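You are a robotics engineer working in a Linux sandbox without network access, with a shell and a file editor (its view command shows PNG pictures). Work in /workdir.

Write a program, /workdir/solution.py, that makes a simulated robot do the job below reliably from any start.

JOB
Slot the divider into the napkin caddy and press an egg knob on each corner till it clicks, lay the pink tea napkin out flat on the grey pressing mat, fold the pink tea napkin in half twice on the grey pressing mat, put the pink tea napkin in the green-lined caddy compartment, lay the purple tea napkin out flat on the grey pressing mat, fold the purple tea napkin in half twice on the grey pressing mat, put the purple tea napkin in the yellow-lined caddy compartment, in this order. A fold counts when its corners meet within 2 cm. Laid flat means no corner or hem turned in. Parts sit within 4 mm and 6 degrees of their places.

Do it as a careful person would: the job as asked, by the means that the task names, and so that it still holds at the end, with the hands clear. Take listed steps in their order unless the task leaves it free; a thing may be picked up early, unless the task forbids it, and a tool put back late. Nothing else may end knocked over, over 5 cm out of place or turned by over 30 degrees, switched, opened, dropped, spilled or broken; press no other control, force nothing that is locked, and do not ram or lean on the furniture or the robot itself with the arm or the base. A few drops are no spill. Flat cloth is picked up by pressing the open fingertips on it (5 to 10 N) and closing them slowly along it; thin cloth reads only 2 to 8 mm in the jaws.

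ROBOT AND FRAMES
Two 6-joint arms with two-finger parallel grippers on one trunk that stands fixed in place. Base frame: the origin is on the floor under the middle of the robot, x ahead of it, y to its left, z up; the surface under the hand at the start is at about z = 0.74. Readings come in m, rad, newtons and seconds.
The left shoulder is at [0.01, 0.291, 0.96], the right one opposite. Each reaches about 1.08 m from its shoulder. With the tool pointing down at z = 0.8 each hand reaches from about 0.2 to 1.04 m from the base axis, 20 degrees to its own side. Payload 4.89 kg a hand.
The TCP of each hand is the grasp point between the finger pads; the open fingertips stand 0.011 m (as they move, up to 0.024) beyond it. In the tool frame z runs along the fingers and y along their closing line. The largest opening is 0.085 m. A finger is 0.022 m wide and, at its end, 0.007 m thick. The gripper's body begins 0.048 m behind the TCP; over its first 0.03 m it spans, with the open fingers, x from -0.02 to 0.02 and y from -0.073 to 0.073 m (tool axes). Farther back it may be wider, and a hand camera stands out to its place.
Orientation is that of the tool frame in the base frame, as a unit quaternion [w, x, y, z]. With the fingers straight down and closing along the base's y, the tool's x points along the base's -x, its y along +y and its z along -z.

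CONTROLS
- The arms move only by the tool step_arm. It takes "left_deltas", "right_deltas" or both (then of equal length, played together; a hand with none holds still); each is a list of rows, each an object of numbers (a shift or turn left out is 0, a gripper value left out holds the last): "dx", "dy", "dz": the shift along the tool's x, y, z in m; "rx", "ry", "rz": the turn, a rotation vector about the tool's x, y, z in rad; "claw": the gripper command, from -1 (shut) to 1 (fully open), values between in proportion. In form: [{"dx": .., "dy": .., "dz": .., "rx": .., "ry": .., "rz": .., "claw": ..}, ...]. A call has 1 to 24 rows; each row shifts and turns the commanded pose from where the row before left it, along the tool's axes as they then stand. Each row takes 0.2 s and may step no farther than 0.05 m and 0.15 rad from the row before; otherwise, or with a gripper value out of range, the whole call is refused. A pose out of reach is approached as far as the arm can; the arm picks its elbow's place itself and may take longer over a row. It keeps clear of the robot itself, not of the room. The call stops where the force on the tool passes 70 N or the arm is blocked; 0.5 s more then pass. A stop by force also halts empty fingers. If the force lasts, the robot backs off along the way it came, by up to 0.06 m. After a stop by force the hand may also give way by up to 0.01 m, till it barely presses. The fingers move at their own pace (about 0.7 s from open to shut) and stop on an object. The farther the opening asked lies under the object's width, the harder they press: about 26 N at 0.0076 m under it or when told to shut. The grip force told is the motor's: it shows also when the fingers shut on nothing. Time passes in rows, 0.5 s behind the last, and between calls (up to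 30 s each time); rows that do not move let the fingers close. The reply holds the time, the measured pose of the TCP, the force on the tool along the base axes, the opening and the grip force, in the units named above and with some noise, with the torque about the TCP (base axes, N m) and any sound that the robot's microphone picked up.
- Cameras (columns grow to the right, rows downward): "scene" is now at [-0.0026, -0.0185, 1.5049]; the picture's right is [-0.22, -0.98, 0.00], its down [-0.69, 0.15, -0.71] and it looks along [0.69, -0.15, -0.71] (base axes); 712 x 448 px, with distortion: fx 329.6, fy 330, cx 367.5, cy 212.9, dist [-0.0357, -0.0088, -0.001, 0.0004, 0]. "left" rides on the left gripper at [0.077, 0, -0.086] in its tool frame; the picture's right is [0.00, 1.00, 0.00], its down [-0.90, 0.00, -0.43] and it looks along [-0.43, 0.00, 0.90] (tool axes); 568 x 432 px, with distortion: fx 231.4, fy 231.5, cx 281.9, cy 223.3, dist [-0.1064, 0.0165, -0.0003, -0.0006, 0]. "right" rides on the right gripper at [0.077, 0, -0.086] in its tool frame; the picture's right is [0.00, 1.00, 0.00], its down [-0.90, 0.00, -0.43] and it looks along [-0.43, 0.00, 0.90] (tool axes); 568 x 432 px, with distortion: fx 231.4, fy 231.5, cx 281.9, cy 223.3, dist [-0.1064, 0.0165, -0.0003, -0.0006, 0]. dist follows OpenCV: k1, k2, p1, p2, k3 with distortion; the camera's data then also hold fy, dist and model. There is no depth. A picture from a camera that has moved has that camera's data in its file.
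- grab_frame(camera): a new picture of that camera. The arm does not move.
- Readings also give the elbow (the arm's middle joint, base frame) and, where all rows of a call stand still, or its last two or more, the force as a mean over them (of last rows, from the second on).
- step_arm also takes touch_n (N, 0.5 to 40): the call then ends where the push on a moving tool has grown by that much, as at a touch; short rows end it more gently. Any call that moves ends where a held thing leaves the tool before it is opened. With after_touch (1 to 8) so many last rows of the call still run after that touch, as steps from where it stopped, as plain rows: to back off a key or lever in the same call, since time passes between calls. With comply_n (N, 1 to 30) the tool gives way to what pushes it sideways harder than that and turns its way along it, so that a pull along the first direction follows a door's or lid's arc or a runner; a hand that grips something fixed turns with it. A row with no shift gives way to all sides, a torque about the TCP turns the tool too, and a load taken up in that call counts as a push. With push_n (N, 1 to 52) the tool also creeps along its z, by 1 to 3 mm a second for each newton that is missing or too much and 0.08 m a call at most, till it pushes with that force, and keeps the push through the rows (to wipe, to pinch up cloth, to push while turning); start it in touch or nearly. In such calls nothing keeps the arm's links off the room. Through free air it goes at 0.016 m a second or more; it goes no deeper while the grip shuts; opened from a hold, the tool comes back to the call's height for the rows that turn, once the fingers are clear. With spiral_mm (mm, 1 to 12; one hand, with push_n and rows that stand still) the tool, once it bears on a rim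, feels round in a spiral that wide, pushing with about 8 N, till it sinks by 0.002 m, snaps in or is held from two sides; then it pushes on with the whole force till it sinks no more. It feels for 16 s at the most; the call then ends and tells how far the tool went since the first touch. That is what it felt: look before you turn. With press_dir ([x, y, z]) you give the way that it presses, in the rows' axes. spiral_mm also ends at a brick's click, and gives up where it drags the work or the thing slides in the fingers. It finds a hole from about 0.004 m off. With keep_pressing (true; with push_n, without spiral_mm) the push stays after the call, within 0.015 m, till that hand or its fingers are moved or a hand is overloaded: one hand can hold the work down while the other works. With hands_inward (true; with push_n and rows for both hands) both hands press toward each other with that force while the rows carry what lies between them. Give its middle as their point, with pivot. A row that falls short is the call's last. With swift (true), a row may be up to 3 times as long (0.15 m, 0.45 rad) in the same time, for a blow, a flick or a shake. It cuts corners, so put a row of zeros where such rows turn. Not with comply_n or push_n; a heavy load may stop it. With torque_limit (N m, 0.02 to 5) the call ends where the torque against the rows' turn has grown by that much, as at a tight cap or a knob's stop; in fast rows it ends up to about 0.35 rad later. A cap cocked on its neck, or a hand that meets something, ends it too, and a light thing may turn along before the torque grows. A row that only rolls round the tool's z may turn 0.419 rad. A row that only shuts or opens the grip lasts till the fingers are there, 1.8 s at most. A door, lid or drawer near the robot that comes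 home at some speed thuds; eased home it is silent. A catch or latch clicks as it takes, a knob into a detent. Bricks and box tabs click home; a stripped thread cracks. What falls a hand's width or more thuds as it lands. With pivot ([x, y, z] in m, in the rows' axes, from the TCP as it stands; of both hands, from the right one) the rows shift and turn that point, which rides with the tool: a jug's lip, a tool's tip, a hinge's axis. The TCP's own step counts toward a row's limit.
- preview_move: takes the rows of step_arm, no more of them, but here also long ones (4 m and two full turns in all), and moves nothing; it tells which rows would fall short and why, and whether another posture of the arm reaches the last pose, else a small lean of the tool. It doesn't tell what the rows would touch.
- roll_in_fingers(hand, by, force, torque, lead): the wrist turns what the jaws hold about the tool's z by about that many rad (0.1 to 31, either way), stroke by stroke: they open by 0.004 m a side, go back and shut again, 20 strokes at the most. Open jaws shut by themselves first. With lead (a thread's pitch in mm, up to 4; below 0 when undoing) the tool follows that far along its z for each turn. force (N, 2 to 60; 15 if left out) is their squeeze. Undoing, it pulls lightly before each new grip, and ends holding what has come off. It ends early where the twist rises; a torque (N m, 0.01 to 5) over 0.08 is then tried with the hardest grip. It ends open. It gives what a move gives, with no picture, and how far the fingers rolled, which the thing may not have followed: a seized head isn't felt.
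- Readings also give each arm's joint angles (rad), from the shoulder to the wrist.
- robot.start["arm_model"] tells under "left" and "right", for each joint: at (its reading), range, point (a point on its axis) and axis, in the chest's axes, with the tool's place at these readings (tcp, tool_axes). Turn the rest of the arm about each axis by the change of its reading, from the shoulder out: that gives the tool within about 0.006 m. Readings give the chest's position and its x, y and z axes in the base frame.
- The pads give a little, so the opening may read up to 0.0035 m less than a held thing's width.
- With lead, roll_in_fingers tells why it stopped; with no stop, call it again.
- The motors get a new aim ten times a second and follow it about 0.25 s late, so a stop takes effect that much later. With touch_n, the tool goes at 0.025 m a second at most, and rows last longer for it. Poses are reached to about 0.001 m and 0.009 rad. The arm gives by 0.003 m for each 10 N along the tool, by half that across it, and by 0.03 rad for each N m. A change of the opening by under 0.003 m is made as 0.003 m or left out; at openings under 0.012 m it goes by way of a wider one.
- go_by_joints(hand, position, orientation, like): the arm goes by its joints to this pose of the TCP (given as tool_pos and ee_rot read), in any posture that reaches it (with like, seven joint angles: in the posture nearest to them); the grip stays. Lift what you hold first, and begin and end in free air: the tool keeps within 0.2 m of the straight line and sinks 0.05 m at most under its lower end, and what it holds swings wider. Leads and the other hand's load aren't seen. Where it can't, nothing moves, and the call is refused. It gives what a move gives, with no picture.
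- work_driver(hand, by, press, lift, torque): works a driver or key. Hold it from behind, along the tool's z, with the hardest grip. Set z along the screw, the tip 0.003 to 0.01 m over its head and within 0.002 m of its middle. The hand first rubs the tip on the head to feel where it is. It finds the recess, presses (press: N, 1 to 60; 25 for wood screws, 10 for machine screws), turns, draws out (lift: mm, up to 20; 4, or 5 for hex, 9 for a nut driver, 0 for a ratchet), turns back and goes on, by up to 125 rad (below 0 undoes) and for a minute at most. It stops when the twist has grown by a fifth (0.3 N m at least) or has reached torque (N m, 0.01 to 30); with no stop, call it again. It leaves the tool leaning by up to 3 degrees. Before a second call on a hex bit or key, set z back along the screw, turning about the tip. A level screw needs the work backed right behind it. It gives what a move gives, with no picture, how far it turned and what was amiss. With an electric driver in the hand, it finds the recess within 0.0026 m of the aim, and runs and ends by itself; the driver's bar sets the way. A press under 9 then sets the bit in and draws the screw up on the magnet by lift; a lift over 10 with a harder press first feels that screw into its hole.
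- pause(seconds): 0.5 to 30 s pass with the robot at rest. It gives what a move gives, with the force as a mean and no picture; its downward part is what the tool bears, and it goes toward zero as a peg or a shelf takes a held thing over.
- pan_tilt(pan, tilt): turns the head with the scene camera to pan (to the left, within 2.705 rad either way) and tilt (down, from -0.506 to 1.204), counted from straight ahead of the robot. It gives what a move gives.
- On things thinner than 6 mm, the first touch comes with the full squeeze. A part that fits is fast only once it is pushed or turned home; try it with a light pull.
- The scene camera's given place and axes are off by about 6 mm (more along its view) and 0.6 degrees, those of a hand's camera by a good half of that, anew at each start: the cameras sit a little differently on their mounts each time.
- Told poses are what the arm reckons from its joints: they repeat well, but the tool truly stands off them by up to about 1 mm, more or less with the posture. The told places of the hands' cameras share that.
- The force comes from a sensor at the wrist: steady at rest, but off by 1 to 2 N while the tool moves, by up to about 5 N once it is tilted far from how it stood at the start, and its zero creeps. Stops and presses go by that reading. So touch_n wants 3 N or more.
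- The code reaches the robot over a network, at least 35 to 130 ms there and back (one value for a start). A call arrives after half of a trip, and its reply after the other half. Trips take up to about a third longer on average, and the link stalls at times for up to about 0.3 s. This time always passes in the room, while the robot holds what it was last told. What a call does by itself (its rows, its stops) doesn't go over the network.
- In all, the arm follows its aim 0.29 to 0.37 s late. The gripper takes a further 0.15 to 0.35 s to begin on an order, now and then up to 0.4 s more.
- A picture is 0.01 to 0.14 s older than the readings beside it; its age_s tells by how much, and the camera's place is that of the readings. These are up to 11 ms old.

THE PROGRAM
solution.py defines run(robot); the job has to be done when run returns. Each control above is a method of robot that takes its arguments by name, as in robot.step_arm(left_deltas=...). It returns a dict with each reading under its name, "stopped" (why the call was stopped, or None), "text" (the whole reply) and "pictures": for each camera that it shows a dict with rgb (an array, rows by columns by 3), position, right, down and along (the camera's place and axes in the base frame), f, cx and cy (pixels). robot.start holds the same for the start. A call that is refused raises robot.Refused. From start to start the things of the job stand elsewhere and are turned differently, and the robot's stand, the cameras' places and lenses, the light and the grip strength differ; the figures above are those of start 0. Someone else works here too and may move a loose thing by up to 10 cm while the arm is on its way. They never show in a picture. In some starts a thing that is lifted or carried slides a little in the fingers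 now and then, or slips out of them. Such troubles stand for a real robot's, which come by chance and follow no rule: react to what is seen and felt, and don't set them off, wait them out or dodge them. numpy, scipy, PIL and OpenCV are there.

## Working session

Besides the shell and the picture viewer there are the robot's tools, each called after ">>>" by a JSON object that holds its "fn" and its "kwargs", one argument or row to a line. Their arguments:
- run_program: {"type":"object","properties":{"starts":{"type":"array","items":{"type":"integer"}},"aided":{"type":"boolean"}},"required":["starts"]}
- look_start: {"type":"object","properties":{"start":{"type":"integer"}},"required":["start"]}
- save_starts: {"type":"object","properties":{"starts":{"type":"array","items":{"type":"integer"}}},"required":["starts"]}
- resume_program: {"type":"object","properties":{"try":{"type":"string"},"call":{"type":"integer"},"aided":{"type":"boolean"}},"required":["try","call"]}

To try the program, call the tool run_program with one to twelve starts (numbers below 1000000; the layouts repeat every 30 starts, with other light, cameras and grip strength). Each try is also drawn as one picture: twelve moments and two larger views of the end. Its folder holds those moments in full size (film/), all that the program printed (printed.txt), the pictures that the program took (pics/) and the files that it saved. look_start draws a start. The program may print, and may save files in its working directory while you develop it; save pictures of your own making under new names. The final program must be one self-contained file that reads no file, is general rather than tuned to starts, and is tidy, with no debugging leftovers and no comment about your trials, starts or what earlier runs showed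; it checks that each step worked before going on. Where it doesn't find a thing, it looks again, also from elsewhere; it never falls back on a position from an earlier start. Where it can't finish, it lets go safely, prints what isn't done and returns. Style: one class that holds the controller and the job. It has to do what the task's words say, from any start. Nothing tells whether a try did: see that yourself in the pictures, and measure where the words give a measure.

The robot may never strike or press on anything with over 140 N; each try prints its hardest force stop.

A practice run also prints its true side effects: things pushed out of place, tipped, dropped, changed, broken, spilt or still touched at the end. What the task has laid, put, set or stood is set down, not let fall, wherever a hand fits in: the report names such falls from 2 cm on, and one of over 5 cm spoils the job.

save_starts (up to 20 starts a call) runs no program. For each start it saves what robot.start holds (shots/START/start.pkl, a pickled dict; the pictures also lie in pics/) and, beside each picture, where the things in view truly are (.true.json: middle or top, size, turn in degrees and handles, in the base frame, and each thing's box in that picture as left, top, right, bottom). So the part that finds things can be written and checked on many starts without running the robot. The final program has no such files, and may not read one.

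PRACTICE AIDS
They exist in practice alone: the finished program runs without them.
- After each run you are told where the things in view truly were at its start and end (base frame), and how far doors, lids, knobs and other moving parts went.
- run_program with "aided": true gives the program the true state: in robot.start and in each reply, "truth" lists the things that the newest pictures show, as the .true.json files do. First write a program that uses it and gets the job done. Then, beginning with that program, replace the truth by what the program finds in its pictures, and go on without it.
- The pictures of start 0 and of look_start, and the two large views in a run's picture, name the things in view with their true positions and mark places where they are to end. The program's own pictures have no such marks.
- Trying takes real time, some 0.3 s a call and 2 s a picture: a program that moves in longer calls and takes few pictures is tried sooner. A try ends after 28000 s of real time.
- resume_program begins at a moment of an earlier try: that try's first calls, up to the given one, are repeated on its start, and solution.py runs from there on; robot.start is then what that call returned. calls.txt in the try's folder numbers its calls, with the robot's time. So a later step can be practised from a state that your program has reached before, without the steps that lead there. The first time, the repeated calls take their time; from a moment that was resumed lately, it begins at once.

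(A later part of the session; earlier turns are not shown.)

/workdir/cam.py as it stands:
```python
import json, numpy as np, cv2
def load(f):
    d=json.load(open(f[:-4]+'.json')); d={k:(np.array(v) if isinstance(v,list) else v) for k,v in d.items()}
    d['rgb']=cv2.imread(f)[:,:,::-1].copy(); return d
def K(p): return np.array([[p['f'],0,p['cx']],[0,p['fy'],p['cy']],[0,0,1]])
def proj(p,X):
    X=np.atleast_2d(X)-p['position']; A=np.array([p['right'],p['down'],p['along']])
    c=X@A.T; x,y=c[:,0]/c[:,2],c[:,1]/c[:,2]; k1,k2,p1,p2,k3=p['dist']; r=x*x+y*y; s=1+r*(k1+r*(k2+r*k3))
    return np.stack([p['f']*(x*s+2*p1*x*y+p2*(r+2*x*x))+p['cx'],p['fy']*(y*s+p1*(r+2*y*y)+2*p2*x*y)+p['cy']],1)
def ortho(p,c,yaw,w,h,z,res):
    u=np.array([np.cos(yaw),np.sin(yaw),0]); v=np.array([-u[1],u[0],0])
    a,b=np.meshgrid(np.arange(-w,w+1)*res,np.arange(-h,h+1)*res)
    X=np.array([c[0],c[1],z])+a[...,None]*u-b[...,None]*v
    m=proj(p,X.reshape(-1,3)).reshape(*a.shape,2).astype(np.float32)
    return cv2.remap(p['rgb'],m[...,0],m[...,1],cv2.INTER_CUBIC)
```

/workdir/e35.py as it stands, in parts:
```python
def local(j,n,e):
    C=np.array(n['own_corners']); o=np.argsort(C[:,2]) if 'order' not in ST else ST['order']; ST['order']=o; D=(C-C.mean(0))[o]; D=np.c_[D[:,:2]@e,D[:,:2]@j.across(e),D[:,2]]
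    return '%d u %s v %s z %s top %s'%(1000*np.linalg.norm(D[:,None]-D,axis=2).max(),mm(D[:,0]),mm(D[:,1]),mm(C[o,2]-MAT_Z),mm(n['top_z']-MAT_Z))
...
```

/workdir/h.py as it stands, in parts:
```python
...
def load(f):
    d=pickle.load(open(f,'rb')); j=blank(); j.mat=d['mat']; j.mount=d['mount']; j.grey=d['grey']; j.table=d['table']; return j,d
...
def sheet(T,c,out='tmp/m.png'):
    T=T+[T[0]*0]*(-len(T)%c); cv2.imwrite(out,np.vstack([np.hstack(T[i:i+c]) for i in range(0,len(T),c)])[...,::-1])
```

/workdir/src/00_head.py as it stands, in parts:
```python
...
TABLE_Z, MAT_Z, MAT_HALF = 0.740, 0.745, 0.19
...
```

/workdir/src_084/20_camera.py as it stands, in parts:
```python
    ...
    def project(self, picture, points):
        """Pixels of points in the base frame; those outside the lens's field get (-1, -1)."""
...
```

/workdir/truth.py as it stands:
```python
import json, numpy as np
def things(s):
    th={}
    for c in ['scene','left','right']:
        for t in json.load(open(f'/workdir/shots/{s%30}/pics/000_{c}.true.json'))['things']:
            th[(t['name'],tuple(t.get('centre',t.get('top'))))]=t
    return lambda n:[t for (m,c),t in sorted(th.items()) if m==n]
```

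>>> {"fn": "run_program", "kwargs": {
  "starts": [116,117,118,119,120,121,122,123,124,125,126,127],
  "aided": true
}}

```text
start 116: the program ran to its end; ended at 920 s after 414 calls; force stops 0; side effects: none; picture: runs/085_start116/film.png
truly, at the start (base frame, m): napkin caddy middle [0.625, -0.426, 0.76], turned -91.0 degrees; caddy divider middle [0.569, 0.014, 0.771], turned -77.0 degrees; egg knob middle [0.453, -0.057, 0.76], turned -49.0 degrees; egg knob middle [0.435, 0.016, 0.76], turned -92.0 degrees; egg knob middle [0.663, -0.098, 0.76], turned -77.0 degrees; egg knob middle [0.481, 0.063, 0.76], turned -151.0 degrees; tea napkin middle [0.457, 0.317, 0.757], its own corners [[0.518, 0.393, 0.742], [0.471, 0.315, 0.74], [0.389, 0.223, 0.741], [0.494, 0.309, 0.78]], 19% lying open; grey pressing mat top [0.553, -0.008, 0.745], turned -90.0 degrees; green-lined caddy compartment top [0.529, -0.423, 0.748], turned -91.0 degrees; tea napkin middle [0.745, 0.298, 0.758], its own corners [[0.639, 0.287, 0.749], [0.724, 0.275, 0.741], [0.838, 0.251, 0.741], [0.722, 0.345, 0.769]], 20% lying open; yellow-lined caddy compartment top [0.721, -0.428, 0.748], turned -91.0 degrees
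truly, at the end (base frame, m): napkin caddy middle [0.625, -0.425, 0.76], turned -91.0 degrees; caddy divider middle [0.626, -0.427, 0.778], turned -91.0 degrees; egg knob middle [0.432, -0.336, 0.788], turned -81.0 degrees; egg knob middle [0.427, -0.504, 0.788], turned -162.0 degrees; egg knob middle [0.824, -0.346, 0.788], turned -99.0 degrees; egg knob middle [0.819, -0.514, 0.788], turned 161.0 degrees; tea napkin middle [0.516, -0.418, 0.751], its own corners [[0.442, -0.345, 0.753], [0.445, -0.358, 0.749], [0.441, -0.375, 0.762], [0.447, -0.345, 0.754]], 27% lying open; grey pressing mat top [0.553, -0.008, 0.745], turned -90.0 degrees; green-lined caddy compartment top [0.529, -0.423, 0.748], turned -91.0 degrees; tea napkin middle [0.713, -0.433, 0.753], its own corners [[0.631, -0.373, 0.75], [0.639, -0.375, 0.749], [0.643, -0.371, 0.755], [0.634, -0.375, 0.757]], 24% lying open; yellow-lined caddy compartment top [0.721, -0.428, 0.748], turned -91.0 degrees
The caddy is assembled and both napkins lie folded in their compartments.

start 117: the program ran to its end; ended at 1181 s after 507 calls; force stops 0; side effects: none; picture: runs/085_start117/film.png
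truly, at the start (base frame, m): napkin caddy middle [0.757, -0.3, 0.76], turned 94.0 degrees; caddy divider middle [0.736, -0.011, 0.771], turned -96.0 degrees; egg knob middle [0.572, 0.181, 0.76], turned 124.0 degrees; egg knob middle [0.648, -0.065, 0.76], turned 154.0 degrees; egg knob middle [0.677, 0.09, 0.76], turned 122.0 degrees; egg knob middle [0.51, 0.11, 0.76], turned 97.0 degrees; tea napkin middle [0.522, 0.389, 0.759], its own corners [[0.567, 0.475, 0.741], [0.532, 0.386, 0.74], [0.483, 0.273, 0.741], [0.565, 0.366, 0.77]], 18% lying open; grey pressing mat top [0.653, 0.042, 0.745], turned -90.0 degrees; green-lined caddy compartment top [0.853, -0.294, 0.748], turned 94.0 degrees; tea napkin middle [0.8, 0.393, 0.758], its own corners [[0.688, 0.393, 0.744], [0.752, 0.346, 0.741], [0.902, 0.35, 0.741], [0.778, 0.498, 0.745]], 26% lying open; yellow-lined caddy compartment top [0.661, -0.306, 0.748], turned 94.0 degrees
truly, at the end (base frame, m): napkin caddy middle [0.756, -0.301, 0.76], turned 94.0 degrees; caddy divider middle [0.757, -0.3, 0.778], turned -86.0 degrees; egg knob middle [0.958, -0.371, 0.788], turned 71.0 degrees; egg knob middle [0.555, -0.231, 0.788], turned 150.0 degrees; egg knob middle [0.566, -0.398, 0.788], turned 84.0 degrees; egg knob middle [0.946, -0.203, 0.788], turned 78.0 degrees; tea napkin middle [0.846, -0.296, 0.752], its own corners [[0.765, -0.25, 0.764], [0.767, -0.24, 0.754], [0.77, -0.235, 0.751], [0.774, -0.234, 0.748]], 25% lying open; grey pressing mat top [0.653, 0.042, 0.745], turned -90.0 degrees; green-lined caddy compartment top [0.852, -0.294, 0.748], turned 94.0 degrees; tea napkin middle [0.651, -0.31, 0.753], its own corners [[0.571, -0.245, 0.758], [0.576, -0.268, 0.766], [0.57, -0.256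, 0.752], [0.571, -0.26, 0.757]], 25% lying open; yellow-lined caddy compartment top [0.66, -0.308, 0.748], turned 94.0 degrees
The caddy is assembled and both napkins lie folded in their compartments.

start 118: the program ran to its end; ended at 875 s after 398 calls; force stops 0; side effects: none; picture: runs/085_start118/film.png
truly, at the start (base frame, m): napkin caddy middle [0.85, -0.475, 0.76], turned -68.0 degrees; caddy divider middle [0.759, -0.119, 0.771], turned -86.0 degrees; egg knob middle [0.721, 0.029, 0.76], turned -76.0 degrees; egg knob middle [0.714, -0.182, 0.76], turned -83.0 degrees; egg knob middle [0.885, -0.118, 0.76], turned 108.0 degrees; egg knob middle [0.707, -0.235, 0.76], turned 162.0 degrees; tea napkin middle [0.651, 0.235, 0.758], its own corners [[0.735, 0.304, 0.745], [0.664, 0.225, 0.741], [0.573, 0.163, 0.741], [0.657, 0.213, 0.757]], 18% lying open; grey pressing mat top [0.753, -0.108, 0.745], turned -90.0 degrees; green-lined caddy compartment top [0.761, -0.51, 0.748], turned -68.0 degrees; tea napkin middle [0.892, 0.148, 0.755], its own corners [[0.796, 0.236, 0.741], [0.839, 0.149, 0.741], [0.99, 0.09, 0.741], [0.97, 0.197, 0.741]], 29% lying open; yellow-lined caddy compartment top [0.94, -0.44, 0.748], turned -68.0 degrees
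truly, at the end (base frame, m): napkin caddy middle [0.85, -0.475, 0.76], turned -68.0 degrees; caddy divider middle [0.85, -0.475, 0.778], turned -68.0 degrees; egg knob middle [1.063, -0.481, 0.788], turned -117.0 degrees; egg knob middle [0.637, -0.469, 0.788], turned -116.0 degrees; egg knob middle [1.001, -0.324, 0.788], turned 107.0 degrees; egg knob middle [0.699, -0.625, 0.788], turned 115.0 degrees; tea napkin middle [0.76, -0.521, 0.753], its own corners [[0.674, -0.494, 0.749], [0.668, -0.483, 0.752], [0.661, -0.489, 0.751], [0.672, -0.49, 0.755]], 25% lying open; grey pressing mat top [0.753, -0.108, 0.745], turned -90.0 degrees; green-lined caddy compartment top [0.761, -0.51, 0.748], turned -68.0 degrees; tea napkin middle [0.949, -0.449, 0.753], its own corners [[0.991, -0.36, 0.749], [0.993, -0.361, 0.755], [0.994, -0.366, 0.768], [0.999, -0.38, 0.757]], 25% lying open; yellow-lined caddy compartment top [0.939, -0.439, 0.748], turned -68.0 degrees
The caddy is assembled and both napkins lie folded in their compartments.

start 119: the program ran to its end; ended at 1075 s after 453 calls; force stops 0; side effects: none; picture: runs/085_start119/film.png
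truly, at the start (base frame, m): napkin caddy middle [0.718, -0.39, 0.76], turned -111.0 degrees; caddy divider middle [0.607, -0.044, 0.771], turned -76.0 degrees; egg knob middle [0.535, 0.036, 0.76], turned 136.0 degrees; egg knob middle [0.536, -0.12, 0.76], turned 57.0 degrees; egg knob middle [0.625, 0.113, 0.76], turned -103.0 degrees; egg knob middle [0.689, -0.095, 0.76], turned -92.0 degrees; tea napkin middle [0.491, 0.374, 0.757], its own corners [[0.545, 0.462, 0.741], [0.502, 0.361, 0.74], [0.454, 0.271, 0.741], [0.467, 0.324, 0.76]], 17% lying open; grey pressing mat top [0.603, -0.008, 0.745], turned -90.0 degrees; green-lined caddy compartment top [0.629, -0.355, 0.748], turned -111.0 degrees; tea napkin middle [0.767, 0.329, 0.758], its own corners [[0.658, 0.34, 0.753], [0.715, 0.284, 0.747], [0.891, 0.319, 0.741], [0.734, 0.42, 0.744]], 25% lying open; yellow-lined caddy compartment top [0.808, -0.424, 0.748], turned -111.0 degrees
truly, at the end (base frame, m): napkin caddy middle [0.718, -0.389, 0.76], turned -111.0 degrees; caddy divider middle [0.719, -0.388, 0.778], turned -111.0 degrees; egg knob middle [0.505, -0.399, 0.788], turned 95.0 degrees; egg knob middle [0.565, -0.242, 0.788], turned 42.0 degrees; egg knob middle [0.872, -0.537, 0.788], turned -160.0 degrees; egg knob middle [0.932, -0.38, 0.788], turned -115.0 degrees; tea napkin middle [0.621, -0.35, 0.752], its own corners [[0.568, -0.263, 0.757], [0.564, -0.273, 0.748], [0.569, -0.278, 0.767], [0.567, -0.277, 0.763]], 26% lying open; grey pressing mat top [0.603, -0.008, 0.745], turned -90.0 degrees; green-lined caddy compartment top [0.629, -0.356, 0.748], turned -111.0 degrees; tea napkin middle [0.802, -0.414, 0.751], its own corners [[0.748, -0.328, 0.758], [0.756, -0.33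, 0.749], [0.746, -0.341, 0.764], [0.754, -0.327, 0.756]], 26% lying open; yellow-lined caddy compartment top [0.808, -0.423, 0.748], turned -111.0 degrees
The caddy is assembled and both napkins lie folded in their compartments.

start 120: the program ran to its end; ended at 1132 s after 485 calls; force stops 0; side effects: none; picture: runs/085_start120/film.png
truly, at the start (base frame, m): napkin caddy middle [0.802, -0.688, 0.76], turned 112.0 degrees; caddy divider middle [0.772, -0.32, 0.771], turned -90.0 degrees; egg knob middle [0.674, -0.368, 0.76], turned -83.0 degrees; egg knob middle [0.857, -0.403, 0.76], turned -33.0 degrees; egg knob middle [0.615, -0.31, 0.76], turned 168.0 degrees; egg knob middle [0.827, -0.196, 0.76], turned -70.0 degrees; tea napkin middle [0.609, 0.068, 0.763], its own corners [[0.644, 0.151, 0.741], [0.631, 0.048, 0.741], [0.604, -0.032, 0.742], [0.643, 0.07, 0.794]], 17% lying open; grey pressing mat top [0.703, -0.308, 0.745], turned -90.0 degrees; green-lined caddy compartment top [0.892, -0.652, 0.748], turned 112.0 degrees; tea napkin middle [0.905, 0.035, 0.754], its own corners [[0.802, 0.122, 0.749], [0.829, 0.036, 0.742], [1.003, -0.017, 0.741], [0.987, 0.09, 0.741]], 31% lying open; yellow-lined caddy compartment top [0.713, -0.723, 0.748], turned 112.0 degrees
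truly, at the end (base frame, m): napkin caddy middle [0.812, -0.714, 0.76], turned 111.0 degrees; caddy divider middle [0.813, -0.715, 0.778], turned -69.0 degrees; egg knob middle [1.026, -0.721, 0.788], turned -108.0 degrees; egg knob middle [0.599, -0.707, 0.788], turned -66.0 degrees; egg knob middle [0.964, -0.564, 0.788], turned 155.0 degrees; egg knob middle [0.66, -0.863, 0.788], turned -119.0 degrees; tea napkin middle [0.909, -0.685, 0.752], its own corners [[0.956, -0.596, 0.753], [0.952, -0.6, 0.75], [0.963, -0.609, 0.753], [0.96, -0.597, 0.754]], 26% lying open; grey pressing mat top [0.703, -0.308, 0.745], turned -90.0 degrees; green-lined caddy compartment top [0.902, -0.679, 0.748], turned 111.0 degrees; tea napkin middle [0.732, -0.733, 0.752], its own corners [[0.781, -0.652, 0.749], [0.776, -0.643, 0.758], [0.776, -0.643, 0.761], [0.777, -0.669, 0.762]], 26% lying open; yellow-lined caddy compartment top [0.723, -0.749, 0.748], turned 111.0 degrees; twig nest middle [0.64, 0.64, 0.747], turned -90.0 degrees; twig nest middle [0.725, 0.64, 0.747], turned -90.0 degrees
Stopped: time. Not done: flattening, folding and stowing the purple napkin.

start 121: the program ran to its end; ended at 954 s after 428 calls; force stops 0; side effects: none; picture: runs/085_start121/film.png
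truly, at the start (base frame, m): napkin caddy middle [0.735, -0.41, 0.76], turned 103.0 degrees; caddy divider middle [0.626, -0.058, 0.771], turned -107.0 degrees; egg knob middle [0.527, -0.169, 0.76], turned -25.0 degrees; egg knob middle [0.458, 0.077, 0.76], turned 8.0 degrees; egg knob middle [0.41, -0.016, 0.76], turned 54.0 degrees; egg knob middle [0.504, -0.08, 0.76], turned -94.0 degrees; tea napkin middle [0.468, 0.323, 0.756], its own corners [[0.513, 0.409, 0.742], [0.477, 0.322, 0.741], [0.428, 0.212, 0.741], [0.498, 0.331, 0.762]], 18% lying open; grey pressing mat top [0.553, -0.058, 0.745], turned -90.0 degrees; green-lined caddy compartment top [0.828, -0.389, 0.748], turned 103.0 degrees; tea napkin middle [0.73, 0.24, 0.756], its own corners [[0.617, 0.238, 0.756], [0.694, 0.216, 0.741], [0.834, 0.196, 0.741], [0.72, 0.296, 0.769]], 23% lying open; yellow-lined caddy compartment top [0.641, -0.431, 0.748], turned 103.0 degrees
truly, at the end (base frame, m): napkin caddy middle [0.734, -0.411, 0.76], turned 103.0 degrees; caddy divider middle [0.734, -0.41, 0.778], turned -77.0 degrees; egg knob middle [0.562, -0.536, 0.788], turned -64.0 degrees; egg knob middle [0.944, -0.449, 0.788], turned -47.0 degrees; egg knob middle [0.907, -0.286, 0.788], turned 19.0 degrees; egg knob middle [0.525, -0.372, 0.788], turned -126.0 degrees; tea napkin middle [0.823, -0.393, 0.753], its own corners [[0.733, -0.342, 0.756], [0.738, -0.35, 0.749], [0.74, -0.35, 0.758], [0.735, -0.35, 0.758]], 25% lying open; grey pressing mat top [0.553, -0.058, 0.745], turned -90.0 degrees; green-lined caddy compartment top [0.828, -0.39, 0.748], turned 103.0 degrees; tea napkin middle [0.632, -0.431, 0.752], its own corners [[0.542, -0.399, 0.75], [0.551, -0.425, 0.761],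 [0.549, -0.376, 0.749], [0.559, -0.374, 0.764]], 28% lying open; yellow-lined caddy compartment top [0.641, -0.432, 0.748], turned 103.0 degrees
The caddy is assembled and both napkins lie folded in their compartments.

start 122: the program ran to its end; ended at 1197 s after 487 calls; force stops 1, the hardest at 70 N; side effects: none; picture: runs/085_start122/film.png
truly, at the start (base frame, m): napkin caddy middle [0.704, -0.336, 0.76], turned -97.0 degrees; caddy divider middle [0.677, -0.044, 0.771], turned -86.0 degrees; egg knob middle [0.633, -0.05, 0.76], turned 84.0 degrees; egg knob middle [0.46, 0.0, 0.76], turned 44.0 degrees; egg knob middle [0.568, -0.091, 0.76], turned 28.0 degrees; egg knob middle [0.632, 0.128, 0.76], turned -126.0 degrees; tea napkin middle [0.491, 0.344, 0.76], its own corners [[0.537, 0.441, 0.742], [0.51, 0.34, 0.741], [0.443, 0.229, 0.741], [0.511, 0.358, 0.785]], 20% lying open; grey pressing mat top [0.603, -0.008, 0.745], turned -90.0 degrees; green-lined caddy compartment top [0.609, -0.324, 0.748], turned -97.0 degrees; tea napkin middle [0.789, 0.329, 0.757], its own corners [[0.682, 0.341, 0.752], [0.764, 0.299, 0.741], [0.88, 0.268, 0.741], [0.781, 0.383, 0.741]], 19% lying open; yellow-lined caddy compartment top [0.8, -0.347, 0.748], turned -97.0 degrees
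truly, at the end (base frame, m): napkin caddy middle [0.705, -0.336, 0.76], turned -97.0 degrees; caddy divider middle [0.706, -0.337, 0.778], turned -97.0 degrees; egg knob middle [0.89, -0.443, 0.788], turned 61.0 degrees; egg knob middle [0.501, -0.395, 0.788], turned -14.0 degrees; egg knob middle [0.521, -0.228, 0.788], turned 7.0 degrees; egg knob middle [0.91, -0.276, 0.788], turned -159.0 degrees; tea napkin middle [0.601, -0.312, 0.753], its own corners [[0.529, -0.249, 0.749], [0.541, -0.274, 0.754], [0.53, -0.248, 0.769], [0.539, -0.241, 0.764]], 25% lying open; grey pressing mat top [0.603, -0.008, 0.745], turned -90.0 degrees; green-lined caddy compartment top [0.61, -0.324, 0.748], turned -97.0 degrees; tea napkin middle [0.8, -0.356, 0.752], its own corners [[0.745, -0.265, 0.752], [0.741, -0.286, 0.749], [0.739, -0.283, 0.758], [0.734, -0.284, 0.759]], 26% lying open; yellow-lined caddy compartment top [0.801, -0.348, 0.748], turned -97.0 degrees
The caddy is assembled and both napkins lie folded in their compartments.

start 123: the program ran to its end; ended at 1033 s after 462 calls; force stops 1, the hardest at 70 N; side effects: none; picture: runs/085_start123/film.png
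truly, at the start (base frame, m): napkin caddy middle [0.644, -0.491, 0.76], turned -108.0 degrees; caddy divider middle [0.488, -0.182, 0.771], turned -105.0 degrees; egg knob middle [0.581, -0.188, 0.76], turned -115.0 degrees; egg knob middle [0.638, -0.144, 0.76], turned -93.0 degrees; egg knob middle [0.418, -0.151, 0.76], turned -78.0 degrees; egg knob middle [0.693, -0.075, 0.76], turned 49.0 degrees; tea napkin middle [0.467, 0.236, 0.758], its own corners [[0.53, 0.317, 0.741], [0.48, 0.235, 0.741], [0.4, 0.141, 0.741], [0.494, 0.207, 0.777]], 17% lying open; grey pressing mat top [0.553, -0.108, 0.745], turned -90.0 degrees; green-lined caddy compartment top [0.552, -0.462, 0.748], turned -108.0 degrees; tea napkin middle [0.712, 0.163, 0.756], its own corners [[0.588, 0.228, 0.741], [0.669, 0.181, 0.741], [0.797, 0.085, 0.741], [0.799, 0.239, 0.741]], 29% lying open; yellow-lined caddy compartment top [0.735, -0.52, 0.748], turned -108.0 degrees
truly, at the end (base frame, m): napkin caddy middle [0.645, -0.491, 0.76], turned -108.0 degrees; caddy divider middle [0.645, -0.491, 0.778], turned -108.0 degrees; egg knob middle [0.484, -0.351, 0.788], turned -134.0 degrees; egg knob middle [0.806, -0.63, 0.788], turned -133.0 degrees; egg knob middle [0.432, -0.511, 0.788], turned -134.0 degrees; egg knob middle [0.857, -0.471, 0.788], turned 22.0 degrees; tea napkin middle [0.548, -0.456, 0.752], its own corners [[0.495, -0.374, 0.766], [0.498, -0.377, 0.758], [0.498, -0.372, 0.749], [0.486, -0.391, 0.761]], 26% lying open; grey pressing mat top [0.553, -0.108, 0.745], turned -90.0 degrees; green-lined caddy compartment top [0.553, -0.461, 0.748], turned -108.0 degrees; tea napkin middle [0.638, -0.073, 0.75], its own corners [[0.548, -0.192, 0.746], [0.558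, 0.023, 0.747], [0.561, -0.012, 0.746], [0.576, -0.205, 0.746]], 39% lying open; yellow-lined caddy compartment top [0.736, -0.52, 0.748], turned -108.0 degrees
Stopped: time. Not done: flattening, folding and stowing the purple napkin.

start 124: the program ran to its end; ended at 937 s after 417 calls; force stops 1, the hardest at 70 N; side effects: none; picture: runs/085_start124/film.png
truly, at the start (base frame, m): napkin caddy middle [0.674, -0.429, 0.76], turned -91.0 degrees; caddy divider middle [0.628, -0.095, 0.771], turned -83.0 degrees; egg knob middle [0.45, -0.176, 0.76], turned -162.0 degrees; egg knob middle [0.416, -0.089, 0.76], turned 25.0 degrees; egg knob middle [0.535, -0.132, 0.76], turned -111.0 degrees; egg knob middle [0.648, -0.235, 0.76], turned -132.0 degrees; tea napkin middle [0.453, 0.255, 0.759], its own corners [[0.526, 0.328, 0.743], [0.468, 0.255, 0.741], [0.38, 0.175, 0.741], [0.456, 0.24, 0.788]], 19% lying open; grey pressing mat top [0.553, -0.108, 0.745], turned -90.0 degrees; green-lined caddy compartment top [0.578, -0.427, 0.748], turned -91.0 degrees; tea napkin middle [0.699, 0.169, 0.754], its own corners [[0.579, 0.216, 0.743], [0.65, 0.157, 0.741], [0.799, 0.082, 0.741], [0.784, 0.229, 0.741]], 25% lying open; yellow-lined caddy compartment top [0.77, -0.431, 0.748], turned -91.0 degrees
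truly, at the end (base frame, m): napkin caddy middle [0.677, -0.43, 0.76], turned -91.0 degrees; caddy divider middle [0.677, -0.431, 0.778], turned -91.0 degrees; egg knob middle [0.482, -0.344, 0.788], turned 172.0 degrees; egg knob middle [0.48, -0.512, 0.788], turned -31.0 degrees; egg knob middle [0.872, -0.516, 0.788], turned -144.0 degrees; egg knob middle [0.874, -0.348, 0.788], turned -147.0 degrees; tea napkin middle [0.573, -0.429, 0.753], its own corners [[0.492, -0.363, 0.754], [0.506, -0.359, 0.75], [0.5, -0.365, 0.749], [0.493, -0.384, 0.757]], 26% lying open; grey pressing mat top [0.553, -0.108, 0.745], turned -90.0 degrees; green-lined caddy compartment top [0.581, -0.429, 0.748], turned -91.0 degrees; tea napkin middle [0.766, -0.438, 0.752], its own corners [[0.695, -0.363, 0.758], [0.697, -0.373, 0.749], [0.698, -0.377, 0.759], [0.694, -0.375, 0.758]], 26% lying open; yellow-lined caddy compartment top [0.773, -0.431, 0.748], turned -91.0 degrees; twig nest middle [0.49, 0.84, 0.747], turned -90.0 degrees; twig nest middle [0.575, 0.84, 0.747], turned -90.0 degrees
The caddy is assembled and both napkins lie folded in their compartments.

start 125: the program ran to its end; ended at 1183 s after 492 calls; force stops 0; side effects: none; picture: runs/085_start125/film.png
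truly, at the start (base frame, m): napkin caddy middle [0.627, -0.412, 0.76], turned -102.0 degrees; caddy divider middle [0.54, -0.044, 0.771], turned -64.0 degrees; egg knob middle [0.643, -0.139, 0.76], turned -11.0 degrees; egg knob middle [0.729, -0.2, 0.76], turned 160.0 degrees; egg knob middle [0.658, -0.044, 0.76], turned 97.0 degrees; egg knob middle [0.744, -0.068, 0.76], turned 7.0 degrees; tea napkin middle [0.48, 0.282, 0.757], its own corners [[0.512, 0.38, 0.742], [0.544, 0.253, 0.741], [0.471, 0.176, 0.741], [0.405, 0.271, 0.778]], 26% lying open; grey pressing mat top [0.603, -0.058, 0.745], turned -90.0 degrees; green-lined caddy compartment top [0.533, -0.392, 0.748], turned -102.0 degrees; tea napkin middle [0.754, 0.24, 0.754], its own corners [[0.632, 0.3, 0.742], [0.681, 0.228, 0.755], [0.853, 0.229, 0.741], [0.837, 0.328, 0.741]], 32% lying open; yellow-lined caddy compartment top [0.721, -0.432, 0.748], turned -102.0 degrees
truly, at the end (base frame, m): napkin caddy middle [0.628, -0.414, 0.76], turned -102.0 degrees; caddy divider middle [0.628, -0.415, 0.778], turned -102.0 degrees; egg knob middle [0.419, -0.456, 0.788], turned -55.0 degrees; egg knob middle [0.802, -0.537, 0.788], turned 125.0 degrees; egg knob middle [0.453, -0.291, 0.788], turned 73.0 degrees; egg knob middle [0.837, -0.373, 0.788], turned -6.0 degrees; tea napkin middle [0.528, -0.389, 0.752], its own corners [[0.458, -0.32, 0.749], [0.458, -0.318, 0.754], [0.468, -0.316, 0.763], [0.472, -0.327, 0.758]], 25% lying open; grey pressing mat top [0.603, -0.058, 0.745], turned -90.0 degrees; green-lined caddy compartment top [0.534, -0.394, 0.748], turned -102.0 degrees; tea napkin middle [0.592, -0.064, 0.747], its own corners [[0.749, -0.191, 0.75], [0.465, -0.21, 0.746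], [0.44, 0.077, 0.746], [0.73, 0.068, 0.751]], 97% lying open; yellow-lined caddy compartment top [0.722, -0.434, 0.748], turned -102.0 degrees
Stopped: time. Not done: flattening, folding and stowing the purple napkin.

start 126: the program ran to its end; ended at 591 s after 296 calls; force stops 0; side effects: none; picture: runs/085_start126/film.png
truly, at the start (base frame, m): napkin caddy middle [0.738, -0.451, 0.76], turned -95.0 degrees; caddy divider middle [0.655, -0.061, 0.771], turned -98.0 degrees; egg knob middle [0.785, -0.189, 0.76], turned -108.0 degrees; egg knob middle [0.81, -0.274, 0.76], turned 8.0 degrees; egg knob middle [0.546, -0.036, 0.76], turned -54.0 degrees; egg knob middle [0.571, 0.047, 0.76], turned -80.0 degrees; tea napkin middle [0.541, 0.216, 0.755], its own corners [[0.571, 0.307, 0.741], [0.558, 0.206, 0.741], [0.518, 0.111, 0.741], [0.513, 0.166, 0.756]], 18% lying open; grey pressing mat top [0.653, -0.108, 0.745], turned -90.0 degrees; green-lined caddy compartment top [0.642, -0.442, 0.748], turned -95.0 degrees; tea napkin middle [0.856, 0.221, 0.756], its own corners [[0.744, 0.223, 0.748], [0.827, 0.2, 0.741], [0.962, 0.173, 0.741], [0.848, 0.267, 0.741]], 21% lying open; yellow-lined caddy compartment top [0.833, -0.46, 0.748], turned -95.0 degrees
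truly, at the end (base frame, m): napkin caddy middle [0.738, -0.451, 0.76], turned -95.0 degrees; caddy divider middle [0.738, -0.452, 0.778], turned -95.0 degrees; egg knob middle [0.925, -0.553, 0.788], turned -125.0 degrees; egg knob middle [0.941, -0.385, 0.788], turned -25.0 degrees; egg knob middle [0.535, -0.516, 0.788], turned -101.0 degrees; egg knob middle [0.551, -0.348, 0.788], turned -117.0 degrees; tea napkin middle [0.64, -0.438, 0.753], its own corners [[0.568, -0.381, 0.764], [0.571, -0.365, 0.755], [0.574, -0.361, 0.75], [0.58, -0.365, 0.749]], 25% lying open; grey pressing mat top [0.653, -0.108, 0.745], turned -90.0 degrees; green-lined caddy compartment top [0.642, -0.441, 0.748], turned -95.0 degrees; tea napkin middle [0.856, 0.221, 0.756], its own corners [[0.744, 0.223, 0.748], [0.827, 0.2, 0.741], [0.962, 0.173, 0.741], [0.848, 0.267, 0.741]], 21% lying open; yellow-lined caddy compartment top [0.833, -0.46, 0.748], turned -95.0 degrees
Stopped: the pink napkin was not found. Not done: flattening, folding and stowing the pink napkin; flattening, folding and stowing the purple napkin.

start 127: the program ran to its end; ended at 1043 s after 447 calls; force stops 0; side effects: none; picture: runs/085_start127/film.png
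truly, at the start (base frame, m): napkin caddy middle [0.704, -0.407, 0.76], turned 103.0 degrees; caddy divider middle [0.697, -0.124, 0.771], turned -79.0 degrees; egg knob middle [0.781, -0.016, 0.76], turned -84.0 degrees; egg knob middle [0.523, 0.014, 0.76], turned 85.0 degrees; egg knob middle [0.519, -0.042, 0.76], turned 164.0 degrees; egg knob middle [0.612, -0.158, 0.76], turned -159.0 degrees; tea napkin middle [0.534, 0.286, 0.762], its own corners [[0.551, 0.381, 0.741], [0.557, 0.276, 0.74], [0.502, 0.181, 0.741], [0.556, 0.292, 0.795]], 18% lying open; grey pressing mat top [0.653, -0.058, 0.745], turned -90.0 degrees; green-lined caddy compartment top [0.798, -0.385, 0.748], turned 103.0 degrees; tea napkin middle [0.823, 0.264, 0.755], its own corners [[0.704, 0.305, 0.751], [0.734, 0.247, 0.747], [0.946, 0.23, 0.741], [0.855, 0.38, 0.744]], 30% lying open; yellow-lined caddy compartment top [0.611, -0.429, 0.748], turned 103.0 degrees
truly, at the end (base frame, m): napkin caddy middle [0.704, -0.408, 0.76], turned 103.0 degrees; caddy divider middle [0.704, -0.407, 0.778], turned -77.0 degrees; egg knob middle [0.532, -0.534, 0.788], turned -137.0 degrees; egg knob middle [0.914, -0.445, 0.788], turned 44.0 degrees; egg knob middle [0.876, -0.281, 0.788], turned 143.0 degrees; egg knob middle [0.494, -0.371, 0.788], turned 175.0 degrees; tea napkin middle [0.708, -0.043, 0.756], its own corners [[0.803, -0.011, 0.753], [0.816, 0.003, 0.748], [0.81, -0.14, 0.746], [0.575, -0.129, 0.769]], 37% lying open; grey pressing mat top [0.653, -0.058, 0.745], turned -90.0 degrees; green-lined caddy compartment top [0.797, -0.386, 0.748], turned 103.0 degrees; tea napkin middle [0.823, 0.264, 0.755], its own corners [[0.704, 0.305, 0.751], [0.734, 0.247, 0.747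], [0.946, 0.23, 0.741], [0.855, 0.38, 0.744]], 30% lying open; yellow-lined caddy compartment top [0.611, -0.43, 0.748], turned 103.0 degrees
Stopped: time. Not done: flattening, folding and stowing the pink napkin; flattening, folding and stowing the purple napkin.
```

```bash
cd /workdir; python3 t50.py 085; grep -h "^CURL" runs/085_start*/log.txt | tr '\n' ';'; echo; python3 s4.py runs/085_start* | cut -c1-420
```

```text
116#14 l u   9  -4  -8   4 v   0  -1   6  -5 z   1   4   5  15 F19 | du  -6  -7  -2  15 dv   2   0  -2   1 z   1   5   6  14 F31 2.9/3.3 2.0
116#34 l u   9  -2  -4  -5 v   1  -7  -1   7 z   0   2   7  12 F19 | du  -8   0   5   3 dv   1   1  -2  -1 z   1   2   9   7 F13 2.0/2.9 3.3
117#18 l u   3   0   2  -6 v   2  -2  -3   3 z   1   4   6   9 F12 | du  -8  -5  -2  15 dv   4   4   1  -8 z   0   3   6  16 F24 2.3/2.9 2.3
117#42 l u   4   5 -13   4 v   1  -2   1   1 z   2   6   6  17 F20 | du  -5  -3   1   7 dv  -2   1  -1   2 z   4   9  10  18 F24 2.3/8.3 2.3
118#13 l u   7  -6  -3   1 v   4   2  -8   2 z   1   5   3   8 F16 | du   0   0   0   1 dv  -2   0   1   1 z   1   4   3   7 F14 2.4/3.5 4.4
118#32 r u   1  -3   0   2 v   1  -1  -2   3 z   1   3  17   6 F16 | du  -8  -3  -1  12 dv   0   1   2  -3 z   1   7  20   9 F22 2.9/6.8 4.0
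119#21 l u   3  -2   2  -3 v  -4  -2   1   5 z   1   7  14  16 F18 | du  -3  -8   3   8 dv   1   2  -1  -2 z   0   9  15  19 F20 3.1/3.6 4.3
119#36 l u   7   2 -12   2 v   2  -8   5   2 z   1   5   1  14 F19 | du -10  -5   7   8 dv   3   5  -3  -5 z   1  10   8  16 F21 1.9/2.4 2.4
120#13 r u   4  -2  -3   1 v   3  -1  -3   2 z   1   4   5   7 F10 | du  -6  -2   1   8 dv   3   2   0  -4 z   2   5   6   5 F14 3.6/2.4 2.9
120#39 r u   7  -1  -5   0 v  -1  -2  -3   5 z   1   8  13  16 F17 2.9/1.9 1.7
121#17 l u   5  -3  -1  -1 v   0  -3  -1   4 z   1   6   9   9 F10 | du  -3  -4   3   4 dv   1   1  -1  -1 z   1   8  10  10 F11 3.1/2.9 2.9
121#34 l u -10 -11   4  17 v  13  20 -21 -11 z   1  16   1   6 F46 | du  -7  -6  -1  14 dv -10  -7  12   4 z   1  16   2  13 F51 2.9/2.9 2.3
122#18 l u   5  -7  -4   5 v  -5   1  -9  13 z   1   7   1   5 F24 | du  -9  -5  -1  16 dv  -1   3   4  -7 z   1  16  21   6 F34 8.7/2.9 2.1
122#36 l u  13  -5  -4  -5 v   0  -1  -2   4 z   1   1  10  10 F20 | du  -7 -10   9   8 dv   2   4  -3  -4 z   1   4  11  10 F23 2.5/3.6 7.2
123#16 l u   0   2  -3   1 v   0   1  -2   0 z   1  10  18  15 F17 | du  -7  -4  -2  13 dv   2   2   2  -6 z   1  10  18  13 F25 7.6/2.9 2.3
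123#33 l u   1  -3  -4   7 v   3   5  -5  -2 z   1   4   6   7 F12 | du -16  -7   8  15 dv   0  -2   4  -2 z   1   8  22  20 F41 5.9/4.0 3.2
124#18 l u   6  -5  -6   6 v   2  11  -8  -6 z   1   1   1   5 F20 | du  -8  -3   1  10 dv   0  -2   3  -1 z   1   2   6   9 F29 3.2/3.2 2.9
124#39 l u   5  -2  -3   0 v   1  -6   0   4 z   1   8   8  10 F11 | du  -4  -7   6   5 dv   0   5  -2  -2 z   1  10  10  11 F14 3.2/3.5 2.9
125#14 l u   3   5  -2  -5 v  -4 -10   3  11 z   1   3  16   7 F23 | du  -3  -7  -2  12 dv  -2   4   1  -3 z   1   6  15  10 F18 2.7/3.2 7.3
126#13 l u   8  -3  -1  -3 v   4   0  -5   1 z   1   2   9   9 F15 2.3/4.0 2.3
127#14 l u   7  -6   2  -5 v   4  -1  -4   1 z   1   1   5  10 F15 | du  -8 -10  -9  27 dv   2   3   2  -6 z   1   1   9  21 F43 3.2/3.2 1.7
127#32 l u   3   0  -2   0 v   5   0  -8   2 z   1   2   3   5 F13 | du -18   1   6  11 dv  -1  -1   4  -1 z   1   8  19  11 F28 2.0/3.2 3.5
  5  -3  -3   0   1  -1  -2   2 |   4   4   4   5   4   6   6   5
 -7  -5   1  11   1   2   1  -2 |   4   3   4   6   3   3   3   3
CURL 15 18 [4, 1, 15, 5];CURL 35 13 [2, 0, 12, 7];CURL 19 11 [9, 6, 4, 1];CURL 43 22 [6, 17, 2, 6];CURL 14 10 [1, 5, 3, 8];CURL 33 20 [1, 3, 17, 6];CURL 22 0 [7, 1, 16, 14];CURL 37 4 [5, 1, 14, 1];CURL 15 7 [4, 1, 7, 5];CURL 40 16 [1, 8, 13, 16];CURL 18 12 [6, 1, 9, 9];CURL 35 7 [1, 6, 1, 16];CURL 19 12 [1, 5, 1, 7];CURL 37 14 [1, 1, 10, 10];CURL 17 19 [18, 10, 1, 15];CURL 34 9 [1, 7, 6, 4];CURL 19 6 [1, 1, 1, 5];CURL 40 12 [8, 1, 10, 8];CURL 15 20 [1, 3, 16, 7];CURL 14 7 [9, 9, 2, 1];CURL 15 12 [10, 5, 1, 1];CURL 33 12 [3, 5, 1, 2];
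== runs/085_start116
 ASSEMBLED 192/198
 .18T .32H .59H .98 1.00 FLAT t=338/489
     b2.0/8.8 | [6 305x154] g-3,4 g11,0 n2 g8,0 g9,2 | [11 303x155] h6 n1 h9 b2.9/3.3 | [14 165x156 F19] c15 g17,0 <MEET True> [16 164x156 F19] b2.0 | [17 162x157 F31] c18 g-,0 c19 g32,0 <MEET True> .18T .36H .63H .98 .99 .99 FLAT t=712/1417
     b2.9/8.8 | [26 309x157] g8,0 g12,8 n2 g7,0 g10,3 | [31 304x155] h14 n1 h11 b2.0/2.9 | [34 155x153 F19] c35 g15,0 <MEET True> [36 155x153 F19] b3.3 | [37 151x144 F13] c38 g11,0 <MEET True> END 920/1883
== runs/085_start117
 ASSEMBLED 220/237
 .17T .43H .60H .98 .98 .98 .98H 1.00 1.00 1.00 FLAT t=503/800
     b8.8/9.1 | [11 309x156] g4,0 g13,1 n2 g4,0 g10,1 | [16 310x156] h11 b2.3/2.9 | [18 159x159 F12] c19 g12,0 <MEET True> [20 159x158 F12] b2.3 | [21 157x153 F24] c22 g12,0 <MEET True> .23T .36H .54H .97 .98 .98 .98H .99 1.00 FLAT t=947/1821
     b2.1/2.1 | [32 307x153] g16,9 g9,-1 n2 g14,1 g4,1 n2 g11,1 g6,0 | [39 309x152] h6 n1 h9 b2.3/8.3 | [42 164x155 F20] c43 g16,0 <MEET True> [44 164x155 F20] b2.3 | [45 150x149 F24] c46 g22,0 <MEET True> END 1181/2238
== runs/085_start118
 ASSEMBLED 237/260
 .17T .48H .69H .99 FLAT t=363/538
     b8.8/9.7 | [5 308x155] g10,7 g12,-5 n2 g10,0 g4,2 | [10 308x155] h8 n1 h10 b2.4/3.5 | [13 158x157 F16] c14 g12,0 <MEET True> [15 158x157 F16] b4.4 | [16 151x151 F14] c17 g5,0 <MEET True> .27T .30H .53H .62H .99 FLAT t=698/1480
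     b2.0/2.0 | [23 311x149] g15,0 g8,9 n2 g9,-3 g9,1 n2 g8,-1 g10,1 | [30 307x152] h9 b2.9/6.8 | [32 158x155 F16] c33 g8,0 <MEET True> [34 158x155 F16] b4.0 | [35 156x154 F22] c36 g19,0 <MEET True> END 875/1947
== runs/085_start119
 ASSEMBLED 206/223
 .17T .35H .71H .98 .97 .97 .95H .97 .98 FLAT t=520/868
     b9.1/9.1 | [10 307x155] g9,0 g9,5 n2 g8,1 g8,6 n2 g7,3 g8,-6 n2 g8,0 g5,12 | [19 310x155] h9 b3.1/3.6 | [21 159x156 F18] c22 g8,0 <MEET True> [23 159x156 F18] b4.3 | [24 156x153 F20] c25 g13,0 <MEET True> .24T .55H .83H 1.00 1.00 FLAT t=895/1752
     b1.9/9.1 | [31 301x152] g6,0 g9,1 | [34 302x154] h8 b1.9/2.4 | [36 167x158 F19] c37 g18,0 <MEET True> [38 167x159 F19] b2.4 | [39 152x151 F21] c40 g18,0 <MEET True> END 1074/2100
== runs/085_start120
 ASSEMBLED 284/297
 .17T .32H .69H .99 1.00 FLAT t=444/637
     b8.9/8.9 | [6 308x155] g13,3 g16,0 n2 g10,1 g7,1 | [11 307x156] h9 b3.6/2.4 | [13 158x158 F10] c14 g-,0 c15 g4,0 <MEET True> [16 157x157 F10] b2.9 | [17 154x152 F14] c18 g-,0 c19 g11,0 <MEET True> .28T .38T .36H .38T .36H .60H .64H .83H 1.00 1.00 FLAT t=938/1974
     b1.7/8.9 | [30 309x153] g-2,5 g11,-1 n2 g4,0 g9,2 | [35 304x153] h6 n1 h7 n1 h9 b2.9/1.9 | [39 159x154 F17] c40 g8,0 <MEET True> [41 158x155 F17] b1.7 | END 1132/2330
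== runs/085_start121
 ASSEMBLED 254/281
 .18T .32H .67H 1.00 1.00 FLAT t=408/600
     b2.1/2.1 | [6 319x152] g22,0 g0,16 n2 g14,0 g9,1 n2 g9,0 g9,1 | [13 307x153] h6 n1 h8 n1 h8 b3.1/2.9 | [17 156x155 F10] c18 g7,0 <MEET True> [19 156x155 F10] b2.9 | [20 152x151 F11] c21 g6,0 <MEET True> .21T .32H .67H .97 .98 FLAT t=779/1583
     b9.1/9.6 | [27 307x155] g14,7 g14,1 n2 g9,2 g4,1 | [32 306x153] h10 b2.9/2.9 | [34 179x165 F46] c35 g11,0 <MEET True> [36 179x165 F46] b2.3 | [37 166x166 F51] c38 g-,0 c39 g-,0 c40 g-,0 <MEET False> END 954/1969
== runs/085_start122
 ASSEMBLED 237/255
 .19T .39H .48H .83H .92H 1.01 1.01 1.01 FLAT t=489/839
     b8.7/2.1 | [9 311x164] g14,7 g28,0 n2 g8,1 g8,1 | [14 308x153] h6 n1 h8 n1 h8 b8.7/2.9 | [18 159x158 F24] c19 g10,0 <MEET True> [20 160x158 F24] b2.1 | [21 157x157 F34] c22 g29,0 <MEET True> .16T .38H .69H .96 .98 .99 FLAT t=996/1949
     b8.4/8.7 | [29 309x153] g10,0 g8,7 n2 g8,0 g9,2 | [34 304x154] h10 b2.5/3.6 | [36 155x154 F20] c37 g9,0 <MEET True> [38 154x153 F20] b7.2 | [39 153x152 F23] c40 g21,0 <MEET True> END 1197/2280
== runs/085_start123
 ASSEMBLED 217/251
 .16T .30H .52H .90H 1.00 1.00 FLAT t=399/677
     b2.0/2.0 | [7 314x157] g1,6 g11,-1 n2 g7,6 g7,0 n2 g8,1 g7,0 | [14 307x156] h12 b7.6/2.9 | [16 161x160 F17] c17 g4,0 <MEET True> [18 160x159 F17] b2.3 | [19 156x151 F25] c20 g19,0 <MEET True> .28T .39H .52H .99 1.00 FLAT t=725/1563
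     b2.3/2.0 | [26 315x156] g4,14 g11,0 n2 g7,1 g8,0 | [31 307x154] h9 b5.9/4.0 | [33 160x156 F12] c34 g10,0 <MEET True> [35 160x156 F12] b3.2 | [36 165x149 F41] .25P .23H .23H .38H END 1033/2342
== runs/085_start124
 ASSEMBLED 192/224
 .19T .30H .33H .47H .98 1.00 FLAT t=391/719
     b6.7/2.0 | [7 316x157] g7,9 g15,9 n2 g8,9 g9,0 n2 g8,1 g5,9 n2 g6,6 g7,9 | [16 311x155] h8 b3.2/3.2 | [18 164x161 F20] c19 g9,0 <MEET True> [20 163x161 F20] b2.9 | [21 163x152 F29] c22 g29,0 <MEET True> .23T .45H .92H 1.00 1.01 FLAT t=741/1651
     b8.4/8.4 | [28 311x155] g8,1 g13,1 n2 g13,10 g10,2 n2 g6,0 g7,9 n2 g9,1 g6,1 | [37 309x152] h8 b3.2/3.5 | [39 156x154 F11] c40 g7,0 <MEET True> [41 156x155 F11] b2.9 | [42 149x149 F14] c43 g13,0 <MEET True> END 937/2097
== runs/085_start125
 ASSEMBLED 240/286
 .25T .40H .97 .97 .98 .99H 1.00 .98 FLAT t=451/726
     b8.8/2.0 | [9 305x158] g12,1 g5,0 | [12 306x160] h13 b2.7/3.2 | [14 158x158 F23] c15 g21,0 <MEET True> [16 158x157 F23] b7.3 | [17 153x151 F18] c18 g17,0 <MEET True> .30T .42H .82H .87H .88H .86H .86H .86H .88H .85H .99 .97 .97 END 1183/2353
== runs/085_start126
 ASSEMBLED 251/292
 .18T .32H .63H .99 1.00 FLAT t=400/631
     b9.2/9.2 | [6 308x156] g6,0 g13,8 n2 g6,1 g9,1 | [11 305x156] h10 b2.3/4.0 | [13 161x159 F15] c14 g6,0 <MEET True> [15 160x158 F15] b2.3 | END 591/1119
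== runs/085_start127
 ASSEMBLED 205/228
 .18T .29T .37H .56H 1.01 1.01 FLAT t=379/648
     b8.7/2.0 | [7 309x156] g2,0 g11,8 n2 g4,1 g9,0 | [12 310x157] h11 b3.2/3.2 | [14 161x158 F15] c15 g10,0 <MEET True> [16 162x158 F15] b1.7 | [17 174x162 F43] .27P .20H .38H .98 .98 .98 FLAT t=786/1715
     b2.0/8.4 | [24 304x167] g25,0 g14,4 n2 g10,3 g9,0 | [29 303x161] h14 n1 h11 b2.0/3.2 | [32 162x159 F13] c33 g7,0 <MEET True> [34 162x159 F13] b3.5 | [35 170x149 F28] .24P .25H END 1043/2320
```

```bash
cd /workdir && cat > t64.py <<'EOF'
from h import *
T=[]
for f in sorted(glob.glob('runs/085_start*/t*.pkl')):
    j,D=load(f); j.caddy=D['caddy']; p=D['pic']; im=p['rgb'].copy(); C=np.array(D['nap']['own_corners'])
    if f[14:17] not in ('116','119','121','122','127'): continue
    for q in j.project(p,C): cv2.circle(im,tuple(np.round(q).astype(int).tolist()),1,(0,255,0),-1)
    for z in (0,.03): cv2.circle(im,tuple(np.round(j.project(p,np.append(D['tip'],MAT_Z+z))).astype(int).tolist()),1,(0,0,255),-1)
    im=np.ascontiguousarray(im[180:400]); cv2.putText(im,f[14:],(4,14),0,.45,(255,255,0),1); T.append(im)
sheet(T[:9],3)
EOF
python3 t64.py; cat e35.py | head -30
```

```text
def local(j,n,e):
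    C=np.array(n['own_corners']); o=np.argsort(C[:,2]) if 'order' not in ST else ST['order']; ST['order']=o; D=(C-C.mean(0))[o]; D=np.c_[D[:,:2]@e,D[:,:2]@j.across(e),D[:,2]]
    return '%d u %s v %s z %s top %s'%(1000*np.linalg.norm(D[:,None]-D,axis=2).max(),mm(D[:,0]),mm(D[:,1]),mm(C[o,2]-MAT_Z),mm(n['top_z']-MAT_Z))
def snap(j,tag,h,e):
    p=j.shoot(h); _n[0]+=1; n=nearest(j,j.pose['right']); cv2.imwrite('p%02d_%s.png'%(_n[0],tag),p['rgb'][::-1,::-1,::-1] if h=='left' else p['rgb'][...,::-1])
    print('SNAP',_n[0],tag,round(1000*j.opening('right'),1),'f',np.round(j.reading['right_ft_force'],1),'m',np.round(j.reading['right_moment'],2),n and local(j,n,e))
def side(j,at,way,dist=.19):
    # left camera low, looking along way at a point
    yaw=j.bearing(way); lean=.85; lens=np.append(at-dist*way,MAT_Z+.055)
    return np.array([*(lens-j.rotation(yaw,lean).apply(HAND_CAMERA)),yaw,lean,0.])
def run(robot):
    r=Spy(robot); j=calibrated(Job(r),0); n=variant(); K=CREST_PLOUGH
    o=j.see_napkin('pink',j.mat[:2]); near,far=j.corners_of(o)
    normal=j.unit(np.sum(far-near,axis=0)+j.across(far[1]-far[0]+near[1]-near[0])); crest=j.brim(o,far.mean(0),normal)
    grips={'right':(crest,normal,j.bearing(normal)+np.pi/2,0.)}
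    j.travel({'left':side(j,crest-.02*normal,-j.across(normal),.25)},JAW,.88); j.park=lambda *a:0; snap(j,'before','left',normal)
    j.bear_down(grips,K); snap(j,'down','left',normal)
    widths=[*np.linspace(K.first,LEAST_OPENING,10),0.]
    for a,b in ((0,3),(3,6),(6,9),(9,10)):
        j.plough(grips,K._replace(last=widths[b]),widths[a:b+1]); snap(j,'w%d'%(1000*widths[b]),'left',normal)
    j.rise(grips,.018); snap(j,'up','left',normal)
    middle,hold=j.hold(grips,K); j.carry(hold,[(*(middle+.04*normal),.02,0.)],.02); snap(j,'tow','left',normal)
    j.release(hold); snap(j,'free','left',normal)
```

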